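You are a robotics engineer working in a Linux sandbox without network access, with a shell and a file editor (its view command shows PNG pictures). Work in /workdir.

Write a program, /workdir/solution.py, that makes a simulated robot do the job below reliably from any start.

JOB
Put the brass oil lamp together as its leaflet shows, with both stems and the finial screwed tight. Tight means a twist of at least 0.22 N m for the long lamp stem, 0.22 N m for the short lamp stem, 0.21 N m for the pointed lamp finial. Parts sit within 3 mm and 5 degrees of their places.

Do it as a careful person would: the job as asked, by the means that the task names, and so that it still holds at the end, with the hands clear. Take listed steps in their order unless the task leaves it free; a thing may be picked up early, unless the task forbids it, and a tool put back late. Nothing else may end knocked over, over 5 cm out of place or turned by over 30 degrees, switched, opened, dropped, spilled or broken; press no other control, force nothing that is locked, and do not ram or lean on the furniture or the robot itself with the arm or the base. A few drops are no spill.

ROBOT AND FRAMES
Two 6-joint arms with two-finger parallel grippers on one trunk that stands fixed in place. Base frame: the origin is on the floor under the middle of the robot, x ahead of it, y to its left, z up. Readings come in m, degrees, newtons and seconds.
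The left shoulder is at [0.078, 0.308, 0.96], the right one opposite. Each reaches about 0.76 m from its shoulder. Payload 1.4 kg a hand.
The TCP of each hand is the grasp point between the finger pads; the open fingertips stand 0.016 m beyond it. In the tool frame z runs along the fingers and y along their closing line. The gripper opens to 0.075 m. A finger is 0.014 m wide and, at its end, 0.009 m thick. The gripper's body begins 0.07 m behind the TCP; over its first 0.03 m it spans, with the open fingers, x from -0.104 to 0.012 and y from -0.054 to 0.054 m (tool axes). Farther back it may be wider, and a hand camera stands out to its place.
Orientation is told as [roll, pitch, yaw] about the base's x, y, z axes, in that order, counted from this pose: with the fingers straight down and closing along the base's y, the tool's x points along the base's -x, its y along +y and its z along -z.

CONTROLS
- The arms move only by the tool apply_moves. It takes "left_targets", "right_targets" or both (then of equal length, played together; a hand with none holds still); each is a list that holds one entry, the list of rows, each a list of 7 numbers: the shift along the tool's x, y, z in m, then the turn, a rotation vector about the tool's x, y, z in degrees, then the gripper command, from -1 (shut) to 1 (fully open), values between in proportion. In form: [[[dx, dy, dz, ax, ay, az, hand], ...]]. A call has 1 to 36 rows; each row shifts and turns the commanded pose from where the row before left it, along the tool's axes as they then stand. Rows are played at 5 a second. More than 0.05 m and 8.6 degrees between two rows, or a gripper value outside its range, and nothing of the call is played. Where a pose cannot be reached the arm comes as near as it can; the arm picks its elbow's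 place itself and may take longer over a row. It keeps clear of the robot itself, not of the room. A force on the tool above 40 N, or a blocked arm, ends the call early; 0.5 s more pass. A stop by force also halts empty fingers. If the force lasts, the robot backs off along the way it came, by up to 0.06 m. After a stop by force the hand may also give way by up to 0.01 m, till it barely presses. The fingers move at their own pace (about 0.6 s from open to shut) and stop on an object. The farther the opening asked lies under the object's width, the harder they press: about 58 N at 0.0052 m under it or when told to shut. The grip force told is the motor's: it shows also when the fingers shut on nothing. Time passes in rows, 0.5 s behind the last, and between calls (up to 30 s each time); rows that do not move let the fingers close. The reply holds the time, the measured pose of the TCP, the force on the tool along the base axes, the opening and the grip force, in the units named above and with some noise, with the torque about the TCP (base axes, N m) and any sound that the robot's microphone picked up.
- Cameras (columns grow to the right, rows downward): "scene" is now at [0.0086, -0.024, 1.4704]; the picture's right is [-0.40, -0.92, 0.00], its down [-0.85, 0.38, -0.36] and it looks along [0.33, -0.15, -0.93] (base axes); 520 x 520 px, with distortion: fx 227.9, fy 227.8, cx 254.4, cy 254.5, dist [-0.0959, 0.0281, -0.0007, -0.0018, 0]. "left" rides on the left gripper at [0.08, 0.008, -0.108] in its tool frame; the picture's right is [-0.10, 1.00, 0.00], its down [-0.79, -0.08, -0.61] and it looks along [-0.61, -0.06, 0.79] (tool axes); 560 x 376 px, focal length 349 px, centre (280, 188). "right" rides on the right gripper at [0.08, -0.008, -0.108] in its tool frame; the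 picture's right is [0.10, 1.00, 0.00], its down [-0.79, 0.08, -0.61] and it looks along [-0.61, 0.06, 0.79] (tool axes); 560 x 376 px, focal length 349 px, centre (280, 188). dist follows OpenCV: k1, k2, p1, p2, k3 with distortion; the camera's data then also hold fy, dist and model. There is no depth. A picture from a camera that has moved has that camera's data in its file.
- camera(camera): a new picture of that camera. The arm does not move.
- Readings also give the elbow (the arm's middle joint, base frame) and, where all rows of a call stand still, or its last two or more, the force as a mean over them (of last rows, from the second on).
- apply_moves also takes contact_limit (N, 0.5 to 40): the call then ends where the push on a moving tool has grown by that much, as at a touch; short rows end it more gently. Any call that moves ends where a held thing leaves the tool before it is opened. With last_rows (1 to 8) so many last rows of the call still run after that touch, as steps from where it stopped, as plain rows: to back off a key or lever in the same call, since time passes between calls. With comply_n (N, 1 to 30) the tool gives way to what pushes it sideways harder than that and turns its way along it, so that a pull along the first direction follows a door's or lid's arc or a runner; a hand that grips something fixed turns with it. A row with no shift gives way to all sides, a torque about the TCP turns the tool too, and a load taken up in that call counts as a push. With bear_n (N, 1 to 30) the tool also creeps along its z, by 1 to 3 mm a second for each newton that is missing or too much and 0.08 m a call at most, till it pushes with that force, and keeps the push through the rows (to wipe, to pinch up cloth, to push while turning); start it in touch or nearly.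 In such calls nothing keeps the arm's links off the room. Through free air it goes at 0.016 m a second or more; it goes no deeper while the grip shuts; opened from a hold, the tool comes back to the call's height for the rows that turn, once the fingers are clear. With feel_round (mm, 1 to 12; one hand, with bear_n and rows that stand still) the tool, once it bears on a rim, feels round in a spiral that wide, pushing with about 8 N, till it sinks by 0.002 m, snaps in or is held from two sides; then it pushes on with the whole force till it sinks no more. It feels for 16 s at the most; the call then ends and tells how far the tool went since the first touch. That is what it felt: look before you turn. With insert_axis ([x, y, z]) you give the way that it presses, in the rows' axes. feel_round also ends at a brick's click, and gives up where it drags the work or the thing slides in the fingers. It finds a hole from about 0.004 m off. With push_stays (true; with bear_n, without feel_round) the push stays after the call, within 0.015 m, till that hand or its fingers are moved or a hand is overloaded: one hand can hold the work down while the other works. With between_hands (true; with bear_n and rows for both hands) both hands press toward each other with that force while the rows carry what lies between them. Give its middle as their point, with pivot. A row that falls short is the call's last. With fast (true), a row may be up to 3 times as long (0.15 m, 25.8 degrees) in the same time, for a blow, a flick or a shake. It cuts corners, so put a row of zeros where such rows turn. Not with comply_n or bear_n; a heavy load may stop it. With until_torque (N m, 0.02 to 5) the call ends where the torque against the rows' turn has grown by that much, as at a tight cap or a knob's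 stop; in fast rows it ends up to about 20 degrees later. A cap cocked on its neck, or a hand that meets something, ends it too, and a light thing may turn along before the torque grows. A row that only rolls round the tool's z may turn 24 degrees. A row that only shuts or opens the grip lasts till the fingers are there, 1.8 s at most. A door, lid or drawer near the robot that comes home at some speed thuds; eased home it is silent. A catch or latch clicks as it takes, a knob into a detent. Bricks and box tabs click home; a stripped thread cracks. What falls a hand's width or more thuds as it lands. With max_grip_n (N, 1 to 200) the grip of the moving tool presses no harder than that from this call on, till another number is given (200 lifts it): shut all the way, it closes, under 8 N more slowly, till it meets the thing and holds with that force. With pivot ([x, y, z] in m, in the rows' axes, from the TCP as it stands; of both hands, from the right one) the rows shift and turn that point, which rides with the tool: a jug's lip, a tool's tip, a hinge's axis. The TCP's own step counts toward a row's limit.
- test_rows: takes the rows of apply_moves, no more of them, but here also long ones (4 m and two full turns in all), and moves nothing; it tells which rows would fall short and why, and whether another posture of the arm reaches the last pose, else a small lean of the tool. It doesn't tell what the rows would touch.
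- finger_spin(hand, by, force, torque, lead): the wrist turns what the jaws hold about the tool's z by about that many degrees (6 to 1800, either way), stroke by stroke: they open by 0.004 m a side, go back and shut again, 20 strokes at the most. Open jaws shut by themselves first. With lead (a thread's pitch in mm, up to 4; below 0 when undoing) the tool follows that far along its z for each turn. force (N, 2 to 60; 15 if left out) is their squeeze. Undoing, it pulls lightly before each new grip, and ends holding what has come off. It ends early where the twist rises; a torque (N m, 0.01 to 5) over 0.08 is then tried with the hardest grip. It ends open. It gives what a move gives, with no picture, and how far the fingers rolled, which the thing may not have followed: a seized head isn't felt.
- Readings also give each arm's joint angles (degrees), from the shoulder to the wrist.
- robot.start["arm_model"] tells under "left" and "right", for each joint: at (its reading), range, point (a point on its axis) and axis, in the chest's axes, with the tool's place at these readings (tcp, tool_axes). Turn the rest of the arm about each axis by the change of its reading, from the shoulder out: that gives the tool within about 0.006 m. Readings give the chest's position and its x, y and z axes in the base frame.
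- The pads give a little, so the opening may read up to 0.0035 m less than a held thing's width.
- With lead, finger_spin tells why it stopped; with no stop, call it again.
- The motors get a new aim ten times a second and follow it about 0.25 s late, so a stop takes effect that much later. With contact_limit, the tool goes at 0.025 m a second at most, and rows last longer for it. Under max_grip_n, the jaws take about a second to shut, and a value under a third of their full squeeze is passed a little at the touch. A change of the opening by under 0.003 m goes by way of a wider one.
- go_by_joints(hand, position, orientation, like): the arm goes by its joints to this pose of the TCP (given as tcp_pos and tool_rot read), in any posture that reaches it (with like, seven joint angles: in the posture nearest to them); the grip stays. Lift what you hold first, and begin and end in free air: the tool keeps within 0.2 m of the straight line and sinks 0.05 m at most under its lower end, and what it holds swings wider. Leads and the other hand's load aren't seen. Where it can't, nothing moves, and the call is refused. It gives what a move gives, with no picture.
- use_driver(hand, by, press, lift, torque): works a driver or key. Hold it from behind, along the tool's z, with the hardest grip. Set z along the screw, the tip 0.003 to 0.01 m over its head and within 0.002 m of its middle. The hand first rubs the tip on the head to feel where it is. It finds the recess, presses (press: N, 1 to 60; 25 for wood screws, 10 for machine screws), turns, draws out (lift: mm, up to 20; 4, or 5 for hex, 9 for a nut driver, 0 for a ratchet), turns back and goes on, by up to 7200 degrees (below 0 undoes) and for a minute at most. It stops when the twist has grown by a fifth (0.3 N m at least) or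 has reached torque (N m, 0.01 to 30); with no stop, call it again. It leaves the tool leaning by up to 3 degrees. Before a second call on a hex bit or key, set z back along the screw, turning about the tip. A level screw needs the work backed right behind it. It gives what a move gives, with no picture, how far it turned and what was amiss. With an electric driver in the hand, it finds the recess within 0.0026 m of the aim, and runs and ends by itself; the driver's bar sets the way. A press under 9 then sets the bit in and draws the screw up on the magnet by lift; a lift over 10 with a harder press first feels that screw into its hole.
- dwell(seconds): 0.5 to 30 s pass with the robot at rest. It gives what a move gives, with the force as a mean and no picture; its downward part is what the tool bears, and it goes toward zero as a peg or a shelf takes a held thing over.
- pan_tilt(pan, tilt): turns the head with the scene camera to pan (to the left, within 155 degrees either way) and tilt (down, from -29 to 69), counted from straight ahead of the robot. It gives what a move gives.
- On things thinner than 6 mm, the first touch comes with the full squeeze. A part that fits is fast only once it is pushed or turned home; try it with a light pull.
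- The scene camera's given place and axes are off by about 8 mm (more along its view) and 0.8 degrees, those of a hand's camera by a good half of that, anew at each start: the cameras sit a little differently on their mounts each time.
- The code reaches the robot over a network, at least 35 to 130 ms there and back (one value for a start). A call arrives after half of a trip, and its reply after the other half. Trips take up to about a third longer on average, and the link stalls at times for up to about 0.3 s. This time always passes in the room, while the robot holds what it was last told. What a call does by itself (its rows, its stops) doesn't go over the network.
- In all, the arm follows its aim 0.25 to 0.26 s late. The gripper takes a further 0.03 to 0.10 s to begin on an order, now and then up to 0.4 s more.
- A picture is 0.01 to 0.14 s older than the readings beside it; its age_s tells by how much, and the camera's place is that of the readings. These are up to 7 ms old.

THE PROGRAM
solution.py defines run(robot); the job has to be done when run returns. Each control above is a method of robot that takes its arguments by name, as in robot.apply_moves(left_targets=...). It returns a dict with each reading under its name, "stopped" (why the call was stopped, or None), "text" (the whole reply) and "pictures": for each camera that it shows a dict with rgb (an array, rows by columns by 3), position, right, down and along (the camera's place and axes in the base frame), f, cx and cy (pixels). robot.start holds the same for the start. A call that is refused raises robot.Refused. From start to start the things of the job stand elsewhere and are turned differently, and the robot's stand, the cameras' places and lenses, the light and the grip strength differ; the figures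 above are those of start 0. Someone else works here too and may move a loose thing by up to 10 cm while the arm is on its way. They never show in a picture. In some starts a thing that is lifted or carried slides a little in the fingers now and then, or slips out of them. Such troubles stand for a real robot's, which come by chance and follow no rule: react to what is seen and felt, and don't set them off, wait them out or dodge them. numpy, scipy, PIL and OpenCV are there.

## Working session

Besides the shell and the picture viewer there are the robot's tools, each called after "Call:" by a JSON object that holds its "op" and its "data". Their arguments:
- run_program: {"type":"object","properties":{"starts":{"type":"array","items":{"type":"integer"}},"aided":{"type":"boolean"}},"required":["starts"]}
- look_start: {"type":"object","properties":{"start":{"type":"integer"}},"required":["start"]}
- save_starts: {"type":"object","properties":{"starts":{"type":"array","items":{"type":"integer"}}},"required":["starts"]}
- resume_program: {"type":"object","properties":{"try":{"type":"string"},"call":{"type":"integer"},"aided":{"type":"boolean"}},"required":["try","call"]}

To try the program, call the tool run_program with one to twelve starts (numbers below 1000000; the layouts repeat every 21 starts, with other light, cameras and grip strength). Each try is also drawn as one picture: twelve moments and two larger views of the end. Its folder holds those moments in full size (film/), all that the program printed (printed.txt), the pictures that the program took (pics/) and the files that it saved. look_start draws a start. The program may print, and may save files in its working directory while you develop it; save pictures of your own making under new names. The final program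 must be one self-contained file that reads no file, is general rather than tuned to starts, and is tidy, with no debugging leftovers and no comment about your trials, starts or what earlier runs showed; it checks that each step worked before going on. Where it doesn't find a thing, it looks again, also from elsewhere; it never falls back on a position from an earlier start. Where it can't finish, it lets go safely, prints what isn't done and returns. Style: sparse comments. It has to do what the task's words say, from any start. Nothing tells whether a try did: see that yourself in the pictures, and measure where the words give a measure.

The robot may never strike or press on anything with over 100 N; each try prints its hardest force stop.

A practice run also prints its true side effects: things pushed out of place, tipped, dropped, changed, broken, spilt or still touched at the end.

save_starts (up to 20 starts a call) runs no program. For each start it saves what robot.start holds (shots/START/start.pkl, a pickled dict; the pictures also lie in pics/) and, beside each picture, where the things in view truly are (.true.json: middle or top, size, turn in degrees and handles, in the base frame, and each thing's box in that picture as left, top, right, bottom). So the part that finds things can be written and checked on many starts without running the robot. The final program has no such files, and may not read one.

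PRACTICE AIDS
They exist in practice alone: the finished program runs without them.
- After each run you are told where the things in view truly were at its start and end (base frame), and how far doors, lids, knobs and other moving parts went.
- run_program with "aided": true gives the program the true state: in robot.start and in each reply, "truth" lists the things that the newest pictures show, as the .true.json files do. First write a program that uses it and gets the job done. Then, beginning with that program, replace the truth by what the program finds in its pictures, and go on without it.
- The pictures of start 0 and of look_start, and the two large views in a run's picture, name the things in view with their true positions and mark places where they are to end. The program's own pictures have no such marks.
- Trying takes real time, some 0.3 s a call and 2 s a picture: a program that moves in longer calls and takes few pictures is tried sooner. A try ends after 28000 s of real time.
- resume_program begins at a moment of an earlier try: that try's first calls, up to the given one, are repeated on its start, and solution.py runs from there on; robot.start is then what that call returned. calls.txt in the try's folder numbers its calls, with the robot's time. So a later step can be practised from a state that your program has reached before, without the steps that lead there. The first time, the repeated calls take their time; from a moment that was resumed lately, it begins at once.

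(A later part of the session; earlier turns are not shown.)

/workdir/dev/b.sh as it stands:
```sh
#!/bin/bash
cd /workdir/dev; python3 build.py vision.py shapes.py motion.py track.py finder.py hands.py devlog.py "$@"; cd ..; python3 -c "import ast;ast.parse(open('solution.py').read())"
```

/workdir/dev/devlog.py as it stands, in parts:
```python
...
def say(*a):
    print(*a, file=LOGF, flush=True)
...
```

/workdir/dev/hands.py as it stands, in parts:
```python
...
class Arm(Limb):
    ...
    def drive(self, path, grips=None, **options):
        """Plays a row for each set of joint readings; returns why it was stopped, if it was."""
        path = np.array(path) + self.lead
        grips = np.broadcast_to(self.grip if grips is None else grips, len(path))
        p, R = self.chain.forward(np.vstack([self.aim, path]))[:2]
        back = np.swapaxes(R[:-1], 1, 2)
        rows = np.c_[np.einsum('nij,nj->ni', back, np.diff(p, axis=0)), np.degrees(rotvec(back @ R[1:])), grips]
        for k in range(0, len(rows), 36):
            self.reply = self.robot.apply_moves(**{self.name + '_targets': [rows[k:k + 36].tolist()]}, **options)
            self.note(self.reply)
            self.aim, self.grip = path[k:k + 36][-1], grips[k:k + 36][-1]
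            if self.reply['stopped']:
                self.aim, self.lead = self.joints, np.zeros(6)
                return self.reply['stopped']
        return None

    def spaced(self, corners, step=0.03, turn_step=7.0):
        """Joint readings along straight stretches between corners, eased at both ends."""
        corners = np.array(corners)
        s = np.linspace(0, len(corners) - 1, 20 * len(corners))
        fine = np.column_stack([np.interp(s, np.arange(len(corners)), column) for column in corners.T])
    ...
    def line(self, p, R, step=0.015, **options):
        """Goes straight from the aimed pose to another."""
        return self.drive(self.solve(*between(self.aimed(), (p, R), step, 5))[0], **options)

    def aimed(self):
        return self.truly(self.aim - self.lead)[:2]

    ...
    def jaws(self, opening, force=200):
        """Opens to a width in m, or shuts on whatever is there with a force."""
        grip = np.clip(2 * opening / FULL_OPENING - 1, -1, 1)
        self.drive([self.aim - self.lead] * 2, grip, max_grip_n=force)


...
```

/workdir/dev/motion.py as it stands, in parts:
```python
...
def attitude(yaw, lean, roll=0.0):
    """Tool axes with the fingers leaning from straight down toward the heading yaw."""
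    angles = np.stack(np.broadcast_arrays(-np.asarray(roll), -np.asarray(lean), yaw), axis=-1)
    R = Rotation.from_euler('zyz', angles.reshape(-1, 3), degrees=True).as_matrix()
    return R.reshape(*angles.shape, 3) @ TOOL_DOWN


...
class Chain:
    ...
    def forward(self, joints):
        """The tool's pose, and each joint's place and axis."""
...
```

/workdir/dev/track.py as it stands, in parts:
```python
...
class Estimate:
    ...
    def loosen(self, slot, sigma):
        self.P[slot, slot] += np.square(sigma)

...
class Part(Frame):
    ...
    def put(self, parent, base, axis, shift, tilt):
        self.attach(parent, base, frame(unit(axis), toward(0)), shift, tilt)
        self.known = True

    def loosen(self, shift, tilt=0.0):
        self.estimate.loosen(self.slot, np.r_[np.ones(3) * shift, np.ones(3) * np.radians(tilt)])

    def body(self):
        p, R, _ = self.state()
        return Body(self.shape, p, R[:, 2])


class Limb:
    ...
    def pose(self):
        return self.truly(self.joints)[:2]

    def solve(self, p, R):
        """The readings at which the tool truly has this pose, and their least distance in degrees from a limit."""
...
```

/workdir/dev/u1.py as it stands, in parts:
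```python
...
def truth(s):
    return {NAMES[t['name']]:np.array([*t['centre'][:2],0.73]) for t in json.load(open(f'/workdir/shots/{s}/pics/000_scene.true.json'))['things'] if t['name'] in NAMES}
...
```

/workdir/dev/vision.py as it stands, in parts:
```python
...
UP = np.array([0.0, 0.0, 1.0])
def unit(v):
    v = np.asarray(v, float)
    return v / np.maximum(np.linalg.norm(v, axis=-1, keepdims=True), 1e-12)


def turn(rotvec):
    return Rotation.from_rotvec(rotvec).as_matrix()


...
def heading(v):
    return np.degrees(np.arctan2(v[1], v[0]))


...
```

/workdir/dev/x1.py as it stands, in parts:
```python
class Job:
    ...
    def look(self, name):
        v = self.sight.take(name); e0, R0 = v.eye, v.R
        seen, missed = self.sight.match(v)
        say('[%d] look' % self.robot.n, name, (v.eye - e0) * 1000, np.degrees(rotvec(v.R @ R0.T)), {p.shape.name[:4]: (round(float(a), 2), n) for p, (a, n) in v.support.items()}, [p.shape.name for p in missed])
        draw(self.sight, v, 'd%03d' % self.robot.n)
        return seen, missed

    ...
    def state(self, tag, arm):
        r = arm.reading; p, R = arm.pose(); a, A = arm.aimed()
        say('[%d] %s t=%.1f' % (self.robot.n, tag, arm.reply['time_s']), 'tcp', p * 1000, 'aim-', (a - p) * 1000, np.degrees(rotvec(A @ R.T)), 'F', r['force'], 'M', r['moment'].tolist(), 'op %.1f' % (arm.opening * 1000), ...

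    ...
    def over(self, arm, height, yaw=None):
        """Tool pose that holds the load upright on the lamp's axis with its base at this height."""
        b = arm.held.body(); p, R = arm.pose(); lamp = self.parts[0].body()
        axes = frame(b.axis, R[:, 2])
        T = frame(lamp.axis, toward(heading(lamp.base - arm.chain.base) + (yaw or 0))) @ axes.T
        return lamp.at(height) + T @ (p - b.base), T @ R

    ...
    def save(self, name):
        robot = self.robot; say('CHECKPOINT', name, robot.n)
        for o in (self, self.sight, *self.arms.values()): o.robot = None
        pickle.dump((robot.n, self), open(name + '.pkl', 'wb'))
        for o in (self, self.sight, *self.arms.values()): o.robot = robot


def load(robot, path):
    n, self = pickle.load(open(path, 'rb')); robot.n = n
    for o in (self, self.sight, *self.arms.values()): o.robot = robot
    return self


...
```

```bash
cd /workdir/runs/009_start0; sed -n '19,$p' log.txt | cut -c1-230 | sed "s/'size.*'yaw'/yaw/"
```

```text
go t 42.0 err [ 2.5 -0.2  1.3] dj [-0.17, 0.19, -0.42, -0.02, -0.05, -0.23] F [-2.8 -0.4 -0.4] [0.02, 0.02, -0.06]
[0, 0, 0] t 42.8 err [ 2.2 -0.3  1. ] dj [-0.18, 0.15, -0.29, -0.11, 0.02, -0.31] F [-1.5 -0.1 -1. ] [0.03, 0.05, -0.01]
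   dwell t 45.4 err [ 2.  -0.3  0.8] dj [-0.16, 0.13, -0.22, -0.16, 0.01, -0.3] F [-0.5 -0.8 -1.8] [0.0, 0.04, -0.03]
[0, 0, -10] t 46.2 err [ 1.6 -0.5 -1.3] dj [-0.16, 0.39, -0.15, -0.18, 0.05, -0.27] F [0.  0.3 2. ] [0.05, 0.06, 0.05]
   dwell t 48.8 err [ 1.7 -0.4 -1.1] dj [-0.16, 0.4, -0.22, -0.13, 0.04, -0.27] F [-0.9 -1.   2.1] [0.01, 0.07, -0.06]
[0, 0, -11] t 49.6 err [ 1.  -0.4  0.2] dj [-0.06, 0.05, -0.05, -0.13, -0.11, -0.14] F [-2.7 -0.9  0.4] [-0.02, 0.06, 0.0]
[0, 0, -12] t 50.4 err [ 1.2 -0.4 -0.7] dj [-0.08, 0.17, 0.04, -0.34, -0.1, -0.15] F [0.4 0.4 1.2] [0.03, 0.05, -0.01]
[0, 0, -11] t 51.1 err [ 1.3 -1.  -0.1] dj [-0.18, 0.12, -0.11, -0.05, -0.02, -0.22] F [-2.5 -0.7 -0.8] [-0.02, 0.02, -0.02]
[0, 0, -10] t 51.9 err [ 0.9 -0.9  0.4] dj [-0.14, 0.08, -0.23, 0.22, -0.04, -0.18] F [-1.6 -1.4 -0.9] [0.07, 0.02, 0.0]
   dwell t 54.5 err [ 0.7 -1.   0.3] dj [-0.13, 0.04, -0.17, 0.19, -0.04, -0.18] F [-0.7 -0.8 -0.7] [0.06, -0.02, 0.01]
[0, 0, -8] t 55.3 err [ 0.2 -1.4  0.7] dj [-0.11, -0.05, -0.19, 0.42, -0.14, -0.15] F [ 2.7  0.9 -3.5] [0.1, -0.04, 0.0]
[0, 0, -6] t 56.1 err [ 0.1 -1.6  1.1] dj [-0.13, -0.12, -0.21, 0.5, -0.13, -0.16] F [ 0.5  0.3 -2.4] [0.02, -0.03, 0.0]
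[0, 0, 0] t 56.9 err [ 0.  -1.1  1.2] dj [-0.12, -0.17, -0.13, 0.35, 0.02, -0.24] F [-2.6  0.1 -2.1] [0.07, -0.05, -0.04]
   dwell t 59.5 err [-0.7 -1.   0.3] dj [-0.05, -0.15, 0.01, 0.29, -0.01, -0.18] F [ 0.   0.4 -3.2] [0.04, -0.03, -0.01]
[0, 10, 0] t 60.2 err [-0.5 -0.6 -0.7] dj [-0.0, 0.21, -0.32, 0.61, -0.16, 0.38] F [-2.7 -2.4 -0.8] [0.06, -0.05, 0.06]
[0, 9, 0] t 61.1 err [-0.5 -1.7 -0.8] dj [-0.16, 0.09, -0.16, 0.55, -0.06, 0.26] F [-3.1 -3.  -0.3] [0.03, -0.01, 0.03]
[0, 8, 0] t 61.9 err [-1.5 -2.4 -0.5] dj [-0.19, -0.19, 0.1, 0.56, 0.02, 0.15] F [-4.5 -3.  -1. ] [0.06, -0.01, 0.02]
[0, 6, 0] t 62.6 err [-1.2 -2.5  0.1] dj [-0.24, -0.31, 0.22, 0.36, 0.08, 0.01] F [3.6 1.9 0.7] [0.03, -0.04, 0.0]
[10, 6, 0] t 63.4 err [-1.4 -0.2 -1.1] dj [0.01, 0.07, -0.03, 0.39, 0.18, -0.11] F [-5.1 -1.9 -2.2] [0.01, -0.04, -0.04]
[0, 6, 0] t 64.2 err [-0.8 -1.4  1. ] dj [-0.1, -0.32, 0.11, 0.29, -0.06, 0.25] F [ 5.2  1.7 -0.2] [0.0, 0.01, 0.02]
go t 66.8 err [-0.3  0.1 -1.4] dj [-0.14, 0.13, 0.1, -0.14, 0.63, -0.42] F [-7.  -0.7  0.7] [-0.02, -0.02, -0.05]
[0, 0, 0] t 67.6 err [-0.4  0.2 -1.5] dj [-0.12, 0.12, 0.14, -0.17, 0.62, -0.41] F [-5.6 -1.5 -0.3] [0.0, 0.03, -0.07]
   dwell t 70.3 err [-0.6  0.2 -1.6] dj [-0.12, 0.09, 0.23, -0.22, 0.62, -0.41] F [-5.1  0.   0.7] [-0.04, -0.01, -0.03]
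[0, 0, -10] t 71.1 err [-0.7  0.3 -1.9] dj [-0.11, 0.05, 0.42, -0.46, 0.63, -0.39] F [-2.1 -0.5  1.7] [-0.01, 0.1, -0.04]
   dwell t 73.7 err [-0.5  0.3 -1.7] dj [-0.08, 0.05, 0.36, -0.44, 0.51, -0.36] F [-0.9  0.8  2.3] [-0.03, 0.06, -0.05]
[0, 0, -11] t 74.5 err [-0.6  0.2 -2.3] dj [-0.09, 0.09, 0.45, -0.56, 0.52, -0.37] F [-0.3  0.4  1.9] [-0.01, 0.06, -0.05]
[0, 0, -12] t 75.3 err [-0.1  0.3 -1. ] dj [-0.1, 0.02, 0.3, -0.44, 0.54, -0.36] F [-2.1 -1.   1.5] [-0.02, 0.07, -0.09]
[0, 0, -11] t 76.1 err [-0.   0.  -0.2] dj [-0.13, 0.01, 0.06, -0.09, 0.54, -0.4] F [-0.3  2.   1.1] [-0.02, 0.03, -0.05]
[0, 0, -10] t 76.9 err [-0.  -0.2  0.3] dj [-0.15, -0.04, 0.03, -0.0, 0.56, -0.42] F [-1.7  1.3 -0.2] [-0.03, 0.03, -0.05]
   dwell t 79.5 err [-0.  -0.3  0.3] dj [-0.17, -0.04, 0.03, -0.01, 0.56, -0.43] F [-0.4 -0.1 -0.1] [-0.02, 0.01, -0.04]
[0, 0, -8] t 80.3 err [0.2 0.3 1.8] dj [-0.11, -0.17, -0.05, 0.11, 0.54, -0.36] F [ 1.6  0.5 -2.5] [-0.01, -0.03, -0.04]
[0, 0, -6] t 81.1 err [-0.2 -0.5  2.5] dj [-0.18, -0.29, -0.08, 0.35, 0.58, -0.44] F [ 0.4  0.1 -2.9] [0.0, -0.03, -0.07]
[0, 0, 0] t 81.9 err [-0.9  0.3  1.9] dj [-0.11, -0.33, 0.15, 0.17, 0.63, -0.39] F [ 0.6  0.8 -3.2] [0.02, -0.03, -0.03]
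   dwell t 84.5 err [-1.   0.2  1.5] dj [-0.11, -0.26, 0.08, 0.28, 0.61, -0.4] F [ 0.3  0.7 -2.3] [-0.01, -0.04, -0.06]
[0, 10, 0] t 85.2 err [-1.3  0.4 -0.5] dj [0.03, -0.01, -0.01, 0.34, 0.04, 0.22] F [-2.5 -0.7 -1. ] [0.01, -0.06, 0.05]
[0, 9, 0] t 86.0 err [-1.4 -0.3 -0.8] dj [-0.06, -0.08, 0.23, 0.08, 0.18, 0.09] F [-2.9 -0.5 -0.7] [-0.02, -0.05, 0.07]
[0, 8, 0] t 86.8 err [-1.5 -0.8 -1.3] dj [-0.12, -0.08, 0.35, -0.03, 0.22, 0.04] F [-3.6 -0.4  0. ] [0.02, -0.05, 0.02]
[0, 6, 0] t 87.6 err [-1.7 -1.3 -1.4] dj [-0.2, -0.06, 0.28, 0.14, 0.37, -0.19] F [ 2.   0.1 -0.8] [0.03, -0.08, -0.01]
[10, 6, 0] t 88.4 err [-0.4 -0.2 -2.2] dj [-0.12, 0.39, -0.36, 0.43, 0.43, -0.3] F [-7.1 -1.2  0.4] [0.0, -0.05, -0.05]
[0, 6, 0] t 89.2 err [1.1 0.5 1.4] dj [-0.06, -0.08, -0.02, -0.26, 0.34, -0.13] F [ 7.4  1.6 -0.9] [-0.02, 0.03, -0.01]
pick drip dish yaw 0.0 lean 45 slack 38.73185507241786 gap 0.009564396192126182
[63] look right [ 0.3 -0.1  0.4] [-0.  -0.1 -0. ] {'drip': (0.92, 422)} []
[64] at t=94.2 tcp [ 664.2 -116.5  756. ] aim- [-1.5 -0.2 -3.1] [ 0.1  0.2 -0.4] F [-11.5  -3.2   2.9] M [0.02, -0.07, 0.01] op 52.0 g 0.1
[67] settled t=97.9 tcp [ 661.4 -117.4  750.8] aim- [1.3 0.7 2.1] [-0.  -0.1  0.1] F [ 8.3  0.8 -2. ] M [0.01, 0.05, 0.05] op 52.0 g 0.0
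[68] look right [-0.2 -0.  -0.8] [-0.  0.  0.] {'drip': (0.83, 496)} []
[71] shut t=102.3 tcp [ 661.7 -117.5  751.7] aim- [1.8 0.4 1.3] [ 0.  -0.6  0.3] F [-1.4 -0.5  0.6] M [0.07, 0.01, -0.01] op 31.2 g 38.1
[72] lifted t=103.3 tcp [ 653.1 -119.7  769.6] aim- [ 8.7  2.2 12.1] [ 0.6 -2.2 -0. ] F [ 0.6  0.1 -6.2] M [0.03, -0.09, -0.01] op 31.2 g 37.7
[73] look right [ 0.  0. -0.] [ 0. -0. -0.] {'drip': (0.9, 498)} []
in hand [11.8 -0.2 18.9] [-40.1   0.1 -40.9] -> [12.8 -0.  18.7] [-40.3   0.2 -40.7]
[75] look right [-0.6 -0.4 -0.3] [-0.1  0.2  0. ] {'lamp': (0.81, 146), 'drip': (0.86, 492)} []
[76] hover t=108.6 tcp [425.3 -99.1 850.3] aim- [-0.2 -0.   0.1] [ 0.3 -0.3  0. ] F [ 0.5  0.4 -3.4] M [-0.02, 0.05, 0.01] op 31.2 g 37.4
[77] look right [-0.4 -0.4 -0.1] [-0.1  0.1  0. ] {'lamp': (0.88, 91), 'drip': (0.87, 497)} []
[80] hover t=112.5 tcp [ 423.  -100.8  841.7] aim- [1.1 0.7 1.7] [-0.  -0.1 -0.1] F [ 0.9  0.5 -0.7] M [-0.06, 0.01, -0.01] op 31.2 g 37.5
[81] look right [-0.5  0.  -0.1] [-0.1  0.1  0.1] {'lamp': (0.82, 133), 'drip': (0.88, 497)} []
      lamp foot est [427.7 -98.7 730.1] tilt [-0. -0.] true {'centre': [0.428, -0.098, 0.773], yaw: -47.0, 'tilt': 0, 'foot_top_z': [0.73, 0.816]}
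      drip dish est [426.5 -98.1 819.5] tilt [ 0.1 -0.1] true {'centre': [0.427, -0.097, 0.834], yaw: -32.0, 'tilt': 0, 'foot_top_z': [0.82, 0.848]}
CHECKPOINT c1 81
[82] down 82 t=114.5 tcp [ 423.9 -101.4  833.3] aim- [0.3 0.7 1.1] [-0.1 -0.2 -0.1] F [ 0.   0.  -0.8] M [-0.05, 0.09, 0.0] op 31.2 g 37.9
[83] look right [-0.5 -0.  -0.2] [-0.1  0.1  0.1] {'lamp': (0.87, 134), 'drip': (0.86, 488)} []
      lamp foot est [427.8 -98.9 730.1] tilt [-0. -0.] true {'centre': [0.428, -0.098, 0.773], yaw: -47.0, 'tilt': 0, 'foot_top_z': [0.73, 0.816]}
      drip dish est [427.3 -99.2 811.2] tilt [ 0.1 -0.2] true {'centre': [0.428, -0.098, 0.826], yaw: -32.0, 'tilt': 0, 'foot_top_z': [0.811, 0.84]}
[84] down 72 t=116.4 tcp [ 423.2 -100.8  822.5] aim- [ 1.  -0.1  1.9] [-0.2 -0.2 -0.3] F [-0.7 -0.3  0.5] M [-0.09, 0.05, -0.03] op 31.2 g 37.7
[85] look right [-0.1 -0.6 -0.2] [-0.1  0.1 -0.1] {'lamp': (0.78, 134), 'drip': (0.86, 480)} []
      lamp foot est [427.9 -98.7 730.1] tilt [-0. -0.] true {'centre': [0.428, -0.098, 0.773], yaw: -47.0, 'tilt': 0, 'foot_top_z': [0.73, 0.816]}
      drip dish est [427.2 -99.3 800.4] tilt [ 0.1 -0.2] true {'centre': [0.428, -0.099, 0.815], yaw: -32.0, 'tilt': 0, 'foot_top_z': [0.8, 0.829]}
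[86] down 60 t=118.6 tcp [ 423.3 -100.7  811.9] aim- [1.1 0.1 0.5] [-0.1 -0.1 -0.2] F [ 1.  -0.1 -0.3] M [-0.07, 0.09, 0.03] op 31.2 g 38.6
[87] look right [-0.2 -0.9 -0.3] [-0.2  0.1 -0.1] {'lamp': (0.83, 125), 'drip': (0.78, 463)} []
      lamp foot est [427.8 -98.4 730.1] tilt [-0. -0.] true {'centre': [0.428, -0.098, 0.773], yaw: -47.0, 'tilt': 0, 'foot_top_z': [0.73, 0.816]}
      drip dish est [426.8 -99.  789.4] tilt [ 0.1 -0.1] true {'centre': [0.428, -0.098, 0.804], yaw: -32.0, 'tilt': 0, 'foot_top_z': [0.789, 0.818]}
  [88] apply_moves stopped: stopped in row 8 (right hand): the force on the tool changed by as much as was asked; the commanded pose now lies on the row's line, as far along as the tool got
[88] down 44 t=121.5 tcp [ 423.6 -101.8  797.7] aim- [0. 0. 0.] [0. 0. 0.] F [-0.8 -0.2  1.2] M [-0.18, 0.07, -0.03] op 31.2 g 38.1
[89] look right [-0.1 -0.  -0.1] [ 0.  0. -0.] {'lamp': (0.85, 143), 'drip': (0.8, 439)} []
      lamp foot est [427.4 -98.7 730.1] tilt [-0. -0.] true {'centre': [0.428, -0.098, 0.773], yaw: -47.0, 'tilt': 0, 'foot_top_z': [0.73, 0.816]}
      drip dish est [427.  -98.4 775.6] tilt [ 0.  -0.3] true {'centre': [0.428, -0.098, 0.79], yaw: -32.0, 'tilt': 0, 'foot_top_z': [0.776, 0.805]}
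[92] look right [ 0.8  0.4 -0. ] [ 0.1 -0.2  0.1] {'lamp': (1.0, 43), 'drip': (0.96, 326), 'long': (0.96, 68), 'bead': (0.96, 25)} []
      lamp foot est [428.  -98.1 730.1] tilt [-0. -0.] true {'centre': [0.428, -0.098, 0.773], yaw: -47.0, 'tilt': 0, 'foot_top_z': [0.73, 0.816]}
      drip dish est [427.8 -97.8 775.8] tilt [-0.1 -0.1] true {'centre': [0.428, -0.098, 0.79], yaw: -32.0, 'tilt': 0, 'foot_top_z': [0.776, 0.804]}
pick long stem yaw 0.0 lean 35 slack 53.67763870807417 gap 0.028134892851114274
[95] look right [-0.5  0.   0.2] [ 0.  -0.1 -0. ] {'drip': (0.97, 86), 'long': (0.98, 202), 'bead': (0.93, 68), 'shor': (1.0, 12)} []
[96] at t=130.7 tcp [345.5  29.2 802.4] aim- [0.4 0.  0.5] [0.1 0.2 0.4] F [-3.2 -4.   1.6] M [-0.08, 0.02, -0.06] op 56.0 g 0.0
[96] settled t=130.7 tcp [345.5  29.2 802.4] aim- [0.4 0.  0.5] [0.1 0.2 0.4] F [-3.2 -4.   1.6] M [-0.08, 0.02, -0.06] op 56.0 g 0.0
[97] look right [ 0.1 -0.1 -0.1] [-0. -0. -0.] {'lamp': (1.0, 35), 'drip': (0.94, 48), 'long': (0.92, 233), 'bead': (0.93, 67), 'shor': (1.0, 34)} []
[99] shut t=134.3 tcp [346.5  29.6 803.1] aim- [-0.2 -0.2 -0.1] [-0.1  0.1 -0.3] F [0.1 0.4 2.5] M [-0.06, 0.12, 0.04] op 33.2 g 33.9
[100] lifted t=135.5 tcp [342.9  24.3 826.7] aim- [3.6 5.3 6.4] [ 1.4 -1.3 -0.3] F [-0.4 -0.1 -7.2] M [0.05, -0.06, -0.04] op 33.2 g 34.2
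[101] look right [-1.3  0.3 -0.6] [-0.   0.2  0.2] {'drip': (1.0, 68), 'long': (0.91, 254), 'bead': (0.99, 70)} []
in hand [39.8  0.1 61.4] [-33.   -0.1 -46.9] -> [40.3 -0.6 61.3] [-33.2   0.6 -46.7]
[103] look right [ 0.1  0.1 -0.5] [-0.  0. -0.] {'drip': (0.95, 101), 'long': (0.95, 192), 'bead': (0.95, 76), 'shor': (0.99, 84)} []
[105] hover t=141.3 tcp [ 427.1 -100.6  901.4] aim- [-0.  -0.5 -0.1] [-0.1 -0.2 -0.1] F [-4.2 -0.2 -6.2] M [-0.08, -0.05, -0.06] op 33.2 g 34.2
[106] look right [-0.2  0.2 -0.9] [-0.1  0.1  0. ] {'drip': (0.96, 68), 'long': (0.95, 219), 'bead': (0.96, 76), 'shor': (0.98, 63)} []
[109] hover t=145.3 tcp [ 427.4 -101.2  894.4] aim- [-0.4 -0.1  0.1] [ 0.1  0.1 -0. ] F [ 1.1  0.5 -1.7] M [-0.05, 0.03, -0.04] op 33.2 g 34.3
[110] look right [-0.1 -0.  -0.4] [-0.  0. -0.] {'drip': (0.98, 84), 'long': (0.95, 207), 'bead': (0.95, 78), 'shor': (0.99, 71)} []
      lamp foot est [427.6 -98.3 730.1] tilt [-0. -0.] true {'centre': [0.428, -0.098, 0.773], yaw: -47.0, 'tilt': 0, 'foot_top_z': [0.73, 0.816]}
      long stem est [428.9 -97.8 821.8] tilt [-0.2 -0. ] true {'centre': [0.429, -0.099, 0.883], yaw: 161.0, 'tilt': 1, 'foot_top_z': [0.822, 0.943]}
CHECKPOINT c2 110
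```

```bash
cd /workdir/dev; python3 - <<'E'
t=open('hands.py').read()
t=t.replace('''            if self.reply['stopped']:
                self.aim, self.lead = self.joints, np.zeros(6)
                return self.reply['stopped']
''','''            if self.reply['stopped']:
                s = np.linspace(k, min(k + 36, len(rows)), 1000)
                fine = np.column_stack([np.interp(s, np.arange(len(corners)), column) for column in corners.T])
                at, axes = self.chain.forward(fine)[:2]
                here, there = self.chain.forward(self.joints)[:2]
                best = (np.linalg.norm(at - here, axis=1) + 0.1 * np.linalg.norm(axes - there, axis=(1, 2))).argmin()
                self.aim, self.grip = fine[best], grips[min(int(s[best]), len(rows) - 1)]
                return self.reply['stopped']
''').replace('''        p, R = self.chain.forward(np.vstack([self.aim, path]))[:2]
''','''        corners = np.vstack([self.aim, path])
        p, R = self.chain.forward(corners)[:2]
''')
open('hands.py','w').write(t)
E
cat > m2.py <<'E'
def swing(J, arm, by, sink=0.0, step=7, **kw):
    p, R = arm.aimed(); c = J.parts[0].body().base
    s = np.arange(1, int(abs(by) / step) + 2)[:, None]; s = s / s[-1]
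    T = turn(np.radians(by) * s * UP)
    j, slack = arm.solve(c + T @ (p - c) - s * sink * UP, T @ R)
    if slack.min() < 2: say('slack', slack.min())
    return arm.drive(j, **kw)
def tr(J, *ks):
    say('       ', *[(k, J.robot.truth[k]['centre'], J.robot.truth[k]['yaw'], J.robot.truth[k]['tilt']) for k in ks], 'est', J.parts[ks[-1]].body().base * 1000)
def main(robot):
    J = load(robot, '/workdir/runs/009_start0/c2.pkl'); arm = J.arms['right']; part = J.parts[2]
    st = arm.line(*J.over(arm, 0.070, 50), 0.002, contact_limit=8); J.state('down', arm); J.look('right'); tr(J, 0, 2); say(arm.reply['text'][:700])
    for k in range(14):
        swing(J, arm, -100, 0.001); J.state('turned', arm)
        if 'sound' in arm.reply['text'] or 'click' in arm.reply['text']: say(arm.reply['text'][-300:])
        b = part.body(); arm.jaws(0.046); arm.held = None; part.put(None, b.base, b.axis, 0.002, 1); J.parts[0].loosen([0.001, 0.001, 0])
        swing(J, arm, 100); J.look('right'); tr(J, 0, 2)
        b = part.body(); R = attitude(heading(b.base - arm.chain.base) + 50, 35); p = b.at(0.073) - 0.003 * unit(R[:, 2] * [1, 1, 0])
        arm.line(p, R); arm.jaws(0, 30); J.state('shut', arm); part.put(arm, b.base, b.axis, 0.002, 1); arm.held = part
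    J.save('c3')
E
./b.sh x1.py m2.py
```

```text
(no output)
```

Call:
{"op": "resume_program", "data": {"try": "009_start0", "call": 110, "aided": true}}

```text
start 0: the program ran to its end; ended at 310 s after 86 calls; force stops 0; side effects: bl long is still touched; picture: runs/010_start0/film.png
truly, at the start (base frame, m): lamp foot middle [0.428, -0.098, 0.773], turned -47.0 degrees; round drip dish middle [0.667, -0.116, 0.744], turned -44.0 degrees; ribbed lamp bead middle [0.567, 0.025, 0.745], turned 0.0 degrees; spouted oil dish middle [0.574, -0.291, 0.745], turned -67.0 degrees; long lamp stem middle [0.349, 0.032, 0.79], turned 133.0 degrees; short lamp stem middle [0.3, -0.039, 0.777], turned -137.0 degrees; pointed lamp finial middle [0.468, -0.249, 0.762], turned 125.0 degrees; red sweet box tuck flap middle [0.271, 0.49, 0.731], turned to -0.0 degrees (shut 90.0, open 0.0); red sweet box lid middle [0.21, 0.429, 0.731], turned to -0.0 degrees (shut 90.0, open 0.0); red sweet box right lid wing middle [0.285, 0.354, 0.731], turned to 0.0 degrees (shut 90.0, open 0.0); red sweet box back wall middle [0.146, 0.365, 0.731], turned to -0.0 degrees (shut 90.0, open 0.0); red sweet box right back ear middle [0.227, 0.282, 0.731], turned to 0.0 degrees (shut 90.0, open 0.0); red sweet box right outer wall middle [0.17, 0.211, 0.731], turned to -0.0 degrees (shut 90.0, open 0.0); red sweet box right wall top middle [0.196, 0.186, 0.731], turned to 0.0 degrees (shut 90.0, open 0.0); red sweet box right inner wall middle [0.221, 0.161, 0.731], turned to 0.0 degrees (shut 90.0, open 0.0); red sweet box left inner wall middle [-0.058, 0.44, 0.731], turned to 0.0 degrees (shut 90.0, open 0.0)
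truly, at the end (base frame, m): lamp foot middle [0.429, -0.098, 0.773], turned -47.0 degrees; round drip dish middle [0.428, -0.097, 0.79], turned -32.0 degrees; ribbed lamp bead middle [0.567, 0.025, 0.745], turned 0.0 degrees; spouted oil dish middle [0.574, -0.291, 0.745], turned -67.0 degrees; long lamp stem middle [0.429, -0.098, 0.864], turned -136.0 degrees; short lamp stem middle [0.3, -0.039, 0.777], turned -137.0 degrees; pointed lamp finial middle [0.468, -0.249, 0.762], turned 125.0 degrees; red sweet box left lid wing middle [0.135, 0.504, 0.731], turned to 0.0 degrees (shut 90.0, open 0.0); red sweet box tuck flap middle [0.271, 0.49, 0.731], turned to -0.0 degrees (shut 90.0, open 0.0); red sweet box lid middle [0.21, 0.429, 0.731], turned to -0.0 degrees (shut 90.0, open 0.0); red sweet box left back ear middle [0.063, 0.446, 0.731], turned to 0.0 degrees (shut 90.0, open 0.0); red sweet box back wall middle [0.146, 0.365, 0.731], turned to -0.0 degrees (shut 90.0, open 0.0); red sweet box right lid wing middle [0.285, 0.354, 0.731], turned to 0.0 degrees (shut 90.0, open 0.0); leaflet middle [0.682, 0.131, 0.863], turned -46.0 degrees; red sweet box right back ear middle [0.227, 0.282, 0.731], turned to 0.0 degrees (shut 90.0, open 0.0); red sweet box middle [0.081, 0.301, 0.731], turned -45.0 degrees
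truly, parts that move: red sweet box tuck flap turns from 90 (shut) to 0 (open) degrees: -0 at the start, -0 to -0 on the way, -0 at the end; red sweet box lid turns from 90 (shut) to 0 (open) degrees: -0 at the start, -0 to -0 on the way, -0 at the end; red sweet box right lid wing turns from 90 (shut) to 0 (open) degrees: 0 at the start, 0 to 0 on the way, 0 at the end; red sweet box back wall turns from 90 (shut) to 0 (open) degrees: -0 at the start, -0 to -0 on the way, -0 at the end; red sweet box right back ear turns from 90 (shut) to 0 (open) degrees: 0 at the start, 0 to 0 on the way, 0 at the end; red sweet box right outer wall turns from 90 (shut) to 0 (open) degrees: -0 at the start, -0 to -0 on the way, -0 at the end; red sweet box right wall top turns from 90 (shut) to 0 (open) degrees: 0 at the start, 0 to 0 on the way, 0 at the end; red sweet box right inner wall turns from 90 (shut) to 0 (open) degrees: 0 at the start, 0 to 0 on the way, 0 at the end
```

```bash
cd /workdir/runs/; ls -d 01*; cd $(ls -d 0*|tail -1); grep -v "look right" log.txt | cut -c1-330
```

```text
010_start0
  [111] apply_moves stopped: stopped in row 8 (right hand): the force on the tool changed by as much as was asked; the commanded pose now lies on the row's line, as far along as the tool got
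[111] down t=147.1 tcp [ 429.3 -100.9  886.8] aim- [-2.1 -0.5 -4.2] [ 0.  -0.3 -0.1] F [-1.7 -0.8 -1.5] M [0.06, -0.01, -0.02] op 33.0 g 34.3
        (0, [0.428, -0.098, 0.773], -47.0, 0) (2, [0.431, -0.097, 0.876], 161.0, 0) est [430.3 -96.7 813.9]
time_s: 147.1
left_tcp_pos: [0.201, 0.5013, 0.9843]
left_tool_rot: [0.4, -11.0, 49.6]
left_force: [-0.1, 1.1, -0.6]
left_moment: [-0.01, 0.01, -0.01]
left_opening: 0.0748
left_grasp_force: 0.1
left_joint angles: [-54.6, -6.3, 0.0, 108.6, 66.7, 89.4, -4.9]
left_elbow: [0.055, 0.2935, 1.2217]
right_tcp_pos: [0.4318, -0.0979, 0.8911]
right_tool_rot: [-0.8, -37.2, 80.8]
right_force: [-1.7, -0.8, -1.5]
right_moment: [0.06, -0.01, -0.02]
right_opening: 0.033
right_grasp_force: 34.3
right_joint angles: [21.0, 22.2, 0.0, 101.4, 34.6, 59.0, -53.4]
right_elbow: [0.1719, -0.2565, 1.2041]
right joints allow a turn about the tool's z of: [180.0, -60.0]
chest position: [0.0001, 0.0001, 0.9599]
chest axes:
[113] turned t=151.0 tcp [424.1 -96.2 883.3] aim- [ 0.9 -1.4 -1.3] [-0.6 -1.2 -0.7] F [-3.1 -5.  -2.4] M [0.05, -0.05, 0.06] op 33.0 g 33.9
        (0, [0.428, -0.098, 0.773], -47.0, 0) (2, [0.428, -0.098, 0.868], 61.0, 0) est [427.7 -97.  807.3]
[118] shut t=159.1 tcp [426.7 -99.2 884.7] aim- [ 0.9 -0.8 -4.4] [ 0.1 -1.1  0.1] F [-1.5 -0.4  0.8] M [0.16, 0.0, 0.03] op 33.5 g 28.0
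[119] turned t=162.7 tcp [425.1 -95.6 883.9] aim- [ 0.6 -2.5 -4.6] [-0.4 -0.9 -0.2] F [-6.4 -4.4  1.8] M [0.33, -0.09, 0.09] op 33.2 g 27.8
        (0, [0.428, -0.098, 0.773], -47.0, 0) (2, [0.428, -0.098, 0.868], -38.0, 0) est [427.7 -97.5 807. ]
[124] shut t=170.8 tcp [ 427.1 -100.7  883.3] aim- [ 0.5  0.7 -3.4] [ 0.3 -0.7  0. ] F [-1.3 -0.8 -0.1] M [0.05, 0.05, -0.01] op 33.4 g 27.9
[125] turned t=174.3 tcp [425.1 -96.3 882.8] aim- [ 0.6 -1.8 -3.9] [-0.7 -1.2 -0.2] F [-7.2 -4.8  0.8] M [0.26, -0.18, 0.08] op 33.4 g 28.3
        (0, [0.428, -0.098, 0.773], -47.0, 0) (2, [0.428, -0.098, 0.868], -138.0, 0) est [427.6 -97.1 806.6]
[130] shut t=182.8 tcp [ 427.2 -100.5  883.1] aim- [ 0.3  0.4 -3.5] [ 0.1 -0.8 -0.1] F [-4.3 -1.6  0. ] M [0.1, -0.07, 0.03] op 33.2 g 27.8
[131] turned t=186.4 tcp [425.1 -95.9 882.3] aim- [ 0.5 -2.1 -3.7] [-0.3 -0.8 -0.3] F [-6.9 -4.1  2.9] M [0.28, -0.14, 0.11] op 33.2 g 27.8
        (0, [0.429, -0.098, 0.773], -47.0, 0) (2, [0.429, -0.098, 0.867], 123.0, 0) est [427.7 -97.3 806.2]
[136] shut t=194.5 tcp [ 427.1 -100.2  882.6] aim- [ 0.5  0.  -3.3] [ 0.3 -0.7 -0.1] F [1.6 0.3 0.6] M [0.01, 0.02, 0.01] op 33.7 g 28.1
[137] turned t=198.1 tcp [425.3 -96.6 881.9] aim- [ 0.4 -1.5 -3.7] [-0.4 -0.8 -0.5] F [-5.7 -4.8  1. ] M [0.12, 0.08, 0.07] op 33.7 g 28.4
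        (0, [0.429, -0.098, 0.773], -47.0, 0) (2, [0.429, -0.098, 0.867], 24.0, 0) est [427.7 -97.5 806. ]
[142] shut t=206.0 tcp [ 427.1 -101.1  882.3] aim- [ 0.5  1.  -3.4] [ 0.3 -0.8  0.1] F [2.4 1.5 2.2] M [-0.11, 0.17, -0.01] op 33.0 g 27.6
[143] turned t=209.5 tcp [425.1 -96.7 881.8] aim- [ 0.5 -1.4 -3.8] [-0.5 -1.  -0.8] F [-4.9 -3.6  1.4] M [0.12, 0.11, 0.04] op 33.0 g 27.1
        (0, [0.429, -0.098, 0.773], -47.0, 0) (2, [0.429, -0.098, 0.867], -75.0, 0) est [427.6 -97.5 805.5]
[148] shut t=217.5 tcp [ 427.3 -101.   882.3] aim- [ 0.2  0.8 -3.8] [ 0.4 -0.7  0.1] F [3.7 1.7 3.1] M [-0.14, 0.21, -0.04] op 33.4 g 28.4
[149] turned t=221.1 tcp [424.9 -96.2 881.5] aim- [ 0.6 -1.9 -3.9] [-0.5 -0.9 -0.5] F [-5.6 -5.1  1.8] M [0.28, -0.15, 0.1] op 33.4 g 28.5
        (0, [0.429, -0.098, 0.773], -47.0, 0) (2, [0.429, -0.098, 0.866], -175.0, 0) est [427.7 -97.4 805.2]
[154] shut t=229.6 tcp [ 427.4 -100.3  881. ] aim- [ 0.1  0.1 -2.9] [-0.  -0.7  0.1] F [3.7 1.7 2.1] M [-0.13, 0.04, 0.02] op 33.4 g 27.5
[155] turned t=233.2 tcp [425.4 -96.4 880.4] aim- [ 0.1 -1.8 -3.2] [-0.5 -0.8 -0.3] F [-5.6 -5.2  1.7] M [0.26, 0.0, 0.07] op 33.3 g 27.8
        (0, [0.429, -0.098, 0.773], -47.0, 0) (2, [0.429, -0.098, 0.866], 85.0, 0) est [427.6 -97.2 804.8]
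[160] shut t=241.0 tcp [ 427.2 -101.3  881.4] aim- [ 0.2  1.2 -3.6] [ 0.2 -0.7  0.2] F [-1.   1.9  1.2] M [-0.12, 0.08, -0.1] op 33.2 g 27.5
[161] turned t=244.7 tcp [424.9 -96.6 880.8] aim- [ 0.7 -1.5 -4. ] [-0.4 -0.9 -0.5] F [-5.4 -4.4  1.8] M [0.25, 0.06, 0.14] op 33.2 g 27.2
        (0, [0.429, -0.098, 0.773], -47.0, 0) (2, [0.429, -0.098, 0.866], -14.0, 0) est [427.7 -97.7 804.6]
[166] shut t=252.7 tcp [ 427.2 -101.7  879.7] aim- [ 0.4  1.4 -2.1] [ 0.4 -0.9 -0.2] F [4.2 2.4 0.5] M [-0.09, 0.14, 0.07] op 33.3 g 28.1
[167] turned t=256.3 tcp [424.2 -96.2 879.2] aim- [ 1.2 -2.  -2.6] [-0.7 -1.1 -0.6] F [-4.3 -4.4 -0.6] M [0.1, -0.01, 0.06] op 33.3 g 28.2
        (0, [0.429, -0.098, 0.773], -47.0, 0) (2, [0.429, -0.098, 0.865], -114.0, 0) est [427.5 -97.3 804.1]
[172] shut t=264.3 tcp [ 427.1 -101.7  881. ] aim- [ 0.4  1.5 -3.9] [ 0. -1.  0.] F [3.4 0.3 4.1] M [-0.16, 0.04, -0.03] op 33.2 g 27.3
[173] turned t=267.9 tcp [424.7 -96.7 880.4] aim- [ 0.7 -1.4 -4.3] [-0.4 -1.  -0.5] F [-5.2 -3.4  4.3] M [0.19, 0.05, 0.07] op 33.2 g 27.1
        (0, [0.429, -0.098, 0.773], -47.0, 0) (2, [0.429, -0.098, 0.865], 147.0, 0) est [427.6 -97.7 803.9]
[178] shut t=275.9 tcp [ 426.9 -100.8  879.4] aim- [ 0.6  0.6 -2.5] [ 0.3 -0.8  0.1] F [-3.7 -0.4  0.4] M [0.09, -0.04, 0.05] op 33.8 g 27.3
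[179] turned t=279.5 tcp [425.  -96.5 878.9] aim- [ 0.6 -1.6 -3. ] [-0.6 -1.2 -0.5] F [-3.8 -3.3  0.4] M [0.1, -0.04, 0.05] op 33.8 g 27.8
        (0, [0.429, -0.098, 0.773], -47.0, 0) (2, [0.429, -0.098, 0.865], 48.0, 0) est [427.6 -97.6 803.5]
[184] shut t=287.2 tcp [ 427.4 -101.1  878.9] aim- [ 0.1  0.8 -2.4] [ 0.5 -0.8  0.1] F [3.  0.6 1. ] M [-0.11, 0.16, -0.02] op 32.9 g 25.9
[185] turned t=290.8 tcp [425.  -96.6 878. ] aim- [ 0.4 -1.5 -2.5] [-0.3 -0.7 -0.3] F [-4.  -4.9  0.1] M [0.08, -0.05, 0.03] op 32.9 g 26.0
        (0, [0.429, -0.098, 0.773], -47.0, 0) (2, [0.429, -0.098, 0.864], -53.0, 0) est [427.6 -97.6 803.2]
[190] shut t=298.8 tcp [ 427.  -101.5  878.9] aim- [ 0.4  1.4 -2.8] [ 0.2 -0.6  0.2] F [0.2 0.  1.7] M [-0.04, 0.1, -0.01] op 33.5 g 28.4
[191] turned t=302.4 tcp [426.3 -97.2 878.3] aim- [-0.7 -0.8 -3.1] [ 0.9 -1.1 -2.4] F [-3.8 -6.4  0.9] M [0.15, 0.02, 0.63] op 33.4 g 29.3
        (0, [0.429, -0.098, 0.773], -47.0, 0) (2, [0.429, -0.098, 0.864], -136.0, 0) est [427.6 -98.8 803.1]
[196] shut t=310.4 tcp [ 427.3 -100.9  878.6] aim- [ 0.3  0.4 -2.5] [ 0.  -0.6  0. ] F [-0.3  0.6  1.2] M [0.03, 0.02, -0.06] op 33.0 g 28.5
CHECKPOINT c3 196
```

```bash
cd /workdir/dev; python3 - <<'E'
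import pickle
C=pickle.load(open('../runs/010_start0/calls.pkl','rb'))
print(set(k for c in C for k in c[2].keys()))
print(C[80][2]['text'][700:]);print(C[0][2]['text'][700:])
E
python3 - <<'E'
t=open('/workdir/dev/m2.py').read()
t=t[:t.index('def main')]
open('/workdir/dev/m0.py','w').write(t)
open('/workdir/dev/m3.py','w').write('''
def main(robot):
    J = load(robot, '/workdir/runs/010_start0/c3.pkl'); arm = J.arms['right']; part = J.parts[2]
    arm.jaws(0, 200)
    def step(by):
        swing(J, arm, by); arm.drive([arm.aim] * 3); tx = arm.reply['text']; robot.camera(camera='right')
        say(by, 'yaw', round(heading(arm.pose()[1][:, 2]), 1), 'M', arm.reading['moment'].tolist(), 'g', arm.reading['grasp_force'], [(robot.truth[k]['yaw']) for k in (0, 1, 2)], tx[tx.index('head pan'):][28:200].replace('\\n', '|'))
    for k in range(14): step(3)
    for k in range(34): step(-3)
''')
E
./b.sh x1.py m0.py m3.py
```

```text
{'left_elbow', 'left_tool_rot', 'left_joint angles', 'chest position', 'right_opening', 'time_s', 'right_joint angles', "right joints allow a turn about the tool's z of", 'left_force', 'left_moment', 'left_tcp_pos', 'right_grasp_force', 'chest axes', 'stopped', 'left_grasp_force', 'stopped in row 8 (right hand)', 'text', 'head pan, tilt', 'right_mean force', 'right_moment', 'right_tcp_pos', 'left_opening', 'taken', 'left_mean force', 'right_elbow', 'right_force', 'right_tool_rot'}
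[1.0, 0.0, 0.0], [0.0, 1.0, 0.0], [0.0, 0.0, 1.0]]
head pan, tilt: [-23.7, 68.8]
 [[1.0, 0.0, 0.0], [0.0, 1.0, 0.0], [0.0, 0.0, 1.0]]
head pan, tilt: [-23.7, 68.8]
stopped in row 8 (right hand): the force on the tool changed by as much as was asked; the commanded pose now lies on the row's line, as far along as the tool got
```

Call:
{"op": "resume_program", "data": {"try": "010_start0", "call": 196, "aided": true}}

```text
start 0: the program ran to its end; ended at 411 s after 145 calls; force stops 0; side effects: bl long is still touched; picture: runs/011_start0/film.png
truly, at the start (base frame, m): lamp foot middle [0.428, -0.098, 0.773], turned -47.0 degrees; round drip dish middle [0.667, -0.116, 0.744], turned -44.0 degrees; ribbed lamp bead middle [0.567, 0.025, 0.745], turned 0.0 degrees; spouted oil dish middle [0.574, -0.291, 0.745], turned -67.0 degrees; long lamp stem middle [0.349, 0.032, 0.79], turned 133.0 degrees; short lamp stem middle [0.3, -0.039, 0.777], turned -137.0 degrees; pointed lamp finial middle [0.468, -0.249, 0.762], turned 125.0 degrees; red sweet box tuck flap middle [0.271, 0.49, 0.731], turned to -0.0 degrees (shut 90.0, open 0.0); red sweet box lid middle [0.21, 0.429, 0.731], turned to -0.0 degrees (shut 90.0, open 0.0); red sweet box right lid wing middle [0.285, 0.354, 0.731], turned to 0.0 degrees (shut 90.0, open 0.0); red sweet box back wall middle [0.146, 0.365, 0.731], turned to -0.0 degrees (shut 90.0, open 0.0); red sweet box right back ear middle [0.227, 0.282, 0.731], turned to 0.0 degrees (shut 90.0, open 0.0); red sweet box right outer wall middle [0.17, 0.211, 0.731], turned to -0.0 degrees (shut 90.0, open 0.0); red sweet box right wall top middle [0.196, 0.186, 0.731], turned to 0.0 degrees (shut 90.0, open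 0.0); red sweet box right inner wall middle [0.221, 0.161, 0.731], turned to 0.0 degrees (shut 90.0, open 0.0); red sweet box left inner wall middle [-0.058, 0.44, 0.731], turned to 0.0 degrees (shut 90.0, open 0.0)
truly, at the end (base frame, m): lamp foot middle [0.501, -0.188, 0.863], turned -82.0 degrees; round drip dish middle [0.501, -0.186, 0.88], turned -68.0 degrees; ribbed lamp bead middle [0.567, 0.025, 0.745], turned 0.0 degrees; spouted oil dish middle [0.574, -0.291, 0.745], turned -67.0 degrees; long lamp stem middle [0.498, -0.181, 0.954], turned -169.0 degrees; short lamp stem middle [0.3, -0.039, 0.777], turned -137.0 degrees; pointed lamp finial middle [0.468, -0.249, 0.762], turned 125.0 degrees; red sweet box tuck flap middle [0.271, 0.49, 0.731], turned to -0.0 degrees (shut 90.0, open 0.0); red sweet box lid middle [0.21, 0.429, 0.731], turned to -0.0 degrees (shut 90.0, open 0.0); red sweet box back wall middle [0.146, 0.365, 0.731], turned to -0.0 degrees (shut 90.0, open 0.0); red sweet box right lid wing middle [0.285, 0.354, 0.731], turned to 0.0 degrees (shut 90.0, open 0.0); red sweet box right back ear middle [0.227, 0.282, 0.731], turned to 0.0 degrees (shut 90.0, open 0.0); red sweet box left inner wall middle [-0.058, 0.44, 0.731], turned to 0.0 degrees (shut 90.0, open 0.0); leaflet middle [0.024, 0.809, 0.863], turned -45.0 degrees; fennel candy box middle [-0.078, 0.622, 0.739], turned -40.0 degrees; leaflet middle [0.682, 0.131, 0.863], turned -46.0 degrees
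truly, parts that move: red sweet box tuck flap turns from 90 (shut) to 0 (open) degrees: -0 at the start, -0 to -0 on the way, -0 at the end; red sweet box lid turns from 90 (shut) to 0 (open) degrees: -0 at the start, -0 to -0 on the way, -0 at the end; red sweet box right lid wing turns from 90 (shut) to 0 (open) degrees: 0 at the start, 0 to 0 on the way, 0 at the end; red sweet box back wall turns from 90 (shut) to 0 (open) degrees: -0 at the start, -0 to -0 on the way, -0 at the end; red sweet box right back ear turns from 90 (shut) to 0 (open) degrees: 0 at the start, 0 to 0 on the way, 0 at the end; red sweet box right outer wall turns from 90 (shut) to 0 (open) degrees: -0 at the start, -0 to -0 on the way, -0 at the end; red sweet box right wall top turns from 90 (shut) to 0 (open) degrees: 0 at the start, 0 to 0 on the way, 0 at the end; red sweet box right inner wall turns from 90 (shut) to 0 (open) degrees: 0 at the start, 0 to 0 on the way, 0 at the end
```

```bash
cd /workdir/runs/; cd $(ls -d 0*|tail -1); grep -v "look right" log.txt | cut -c1-200
```

```text
3 yaw 81.8 M [-0.18, -0.29, -0.3] g 57.0 [-46.0, -31.0, -135.0] ]
3 yaw 85.1 M [-0.1, -0.21, -0.15] g 56.8 [-44.0, -29.0, -131.0] ]
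3 yaw 88.5 M [0.16, -0.29, -0.13] g 56.8 [-41.0, -26.0, -128.0] ]
3 yaw 91.4 M [0.05, -0.28, -0.08] g 57.1 [-39.0, -24.0, -126.0] ]
3 yaw 94.1 M [-0.04, -0.07, -0.04] g 57.0 [-36.0, -21.0, -123.0] ]
3 yaw 95.8 M [-0.13, 0.18, 0.14] g 57.0 [-32.0, -17.0, -119.0] ]
3 yaw 97.4 M [-0.13, 0.07, 0.0] g 56.4 [-29.0, -14.0, -116.0] ]
3 yaw 98.0 M [-0.13, -0.05, -0.04] g 56.1 [-25.0, -10.0, -112.0] ]
3 yaw 100.2 M [-0.17, -0.05, 0.01] g 56.5 [-22.0, -7.0, -109.0] ]
3 yaw 102.6 M [-0.19, 0.02, 0.0] g 56.8 [-19.0, -4.0, -106.0] ]
3 yaw 104.4 M [-0.19, 0.05, 0.01] g 56.4 [-16.0, -1.0, -102.0] ]
3 yaw 106.3 M [-0.24, 0.03, 0.0] g 56.5 [-13.0, 2.0, -99.0] ]
3 yaw 108.4 M [-0.28, 0.02, 0.05] g 56.9 [-10.0, 5.0, -96.0] ]
3 yaw 110.7 M [-0.39, 0.06, -0.05] g 56.9 [-6.0, 9.0, -93.0] ]
-3 yaw 107.0 M [-0.32, 0.07, 0.08] g 57.0 [-9.0, 6.0, -95.0] ]
-3 yaw 103.1 M [-0.32, 0.11, 0.04] g 56.9 [-12.0, 2.0, -99.0] ]
-3 yaw 99.2 M [-0.37, 0.1, 0.03] g 56.6 [-16.0, -1.0, -102.0] ]
-3 yaw 95.7 M [-0.31, 0.21, 0.02] g 57.0 [-19.0, -4.0, -105.0] ]
-3 yaw 92.2 M [-0.31, 0.2, 0.06] g 56.2 [-22.0, -7.0, -108.0] ]
-3 yaw 89.1 M [-0.26, 0.28, 0.03] g 56.9 [-25.0, -10.0, -111.0] ]
-3 yaw 85.8 M [-0.29, 0.32, 0.0] g 56.6 [-28.0, -13.0, -114.0] ]
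-3 yaw 82.3 M [-0.22, 0.31, 0.0] g 57.1 [-31.0, -16.0, -117.0] ]
-3 yaw 79.0 M [-0.19, 0.35, 0.04] g 56.5 [-34.0, -19.0, -120.0] ]
-3 yaw 76.0 M [-0.22, 0.42, 0.07] g 56.9 [-37.0, -22.0, -123.0] ]
-3 yaw 73.0 M [-0.22, 0.38, 0.05] g 56.5 [-40.0, -25.0, -125.0] ]
-3 yaw 70.1 M [-0.21, 0.44, 0.02] g 56.9 [-42.0, -27.0, -128.0] ]
-3 yaw 67.6 M [-0.16, 0.46, 0.03] g 57.1 [-45.0, -30.0, -131.0] ]
-3 yaw 64.7 M [-0.1, 0.52, 0.01] g 57.3 [-47.0, -32.0, -133.0] ]
-3 yaw 61.9 M [-0.1, 0.54, 0.02] g 57.0 [-50.0, -35.0, -135.0] ]
-3 yaw 59.5 M [0.0, 0.59, 0.07] g 57.1 [-52.0, -37.0, -138.0] ]
-3 yaw 56.1 M [-0.02, 0.5, 0.05] g 57.2 [-55.0, -40.0, -140.0] ]
-3 yaw 54.2 M [0.04, 0.64, 0.06] g 57.5 [-57.0, -42.0, -142.0] ]
-3 yaw 51.0 M [0.05, 0.68, 0.04] g 57.4 [-59.0, -44.0, -144.0] ]
-3 yaw 48.5 M [0.07, 0.67, 0.08] g 57.3 [-62.0, -47.0, -146.0] ]
-3 yaw 45.9 M [0.12, 0.72, 0.03] g 57.3 [-64.0, -49.0, -148.0] ]
-3 yaw 43.1 M [0.14, 0.76, 0.02] g 57.6 [-66.0, -51.0, -150.0] ]
-3 yaw 40.7 M [0.15, 0.77, 0.04] g 57.7 [-68.0, -53.0, -152.0] ]
-3 yaw 38.3 M [0.24, 0.83, 0.03] g 57.3 [-70.0, -55.0, -154.0] ]
-3 yaw 35.4 M [0.3, 0.81, 0.02] g 57.6 [-73.0, -58.0, -156.0] ]
-3 yaw 32.9 M [0.35, 0.83, 0.04] g 58.6 [-75.0, -60.0, -158.0] ]
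-3 yaw 30.8 M [0.35, 0.87, 0.1] g 57.3 [-76.0, -61.0, -159.0] ]
-3 yaw 27.6 M [0.21, 0.53, 0.05] g 58.4 [-75.0, -60.0, -162.0] ]
-3 yaw 24.3 M [0.22, 0.49, -0.02] g 57.7 [-78.0, -63.0, -164.0] ]
-3 yaw 22.1 M [0.19, 0.48, 0.0] g 57.7 [-79.0, -65.0, -165.0] ]
-3 yaw 19.8 M [0.23, 0.62, 0.03] g 58.1 [-81.0, -66.0, -167.0] ]
-3 yaw 17.5 M [0.27, 0.62, 0.02] g 58.1 [-83.0, -68.0, -169.0] ]
  [337] apply_moves stopped: stopped in row 3 (right hand): the arm was blocked; the commanded pose is now the measured one
-3 yaw 19.0 M [0.12, 0.27, -0.01] g 58.3 [-80.0, -66.0, -168.0] ]|stops so far: 1|stopped in row 3 (right hand): the arm was blocked; the commanded pose is now the measured one
-3 yaw 14.9 M [0.27, 0.04, 0.08] g 58.8 [-82.0, -68.0, -169.0] ]|stops so far: 1
```

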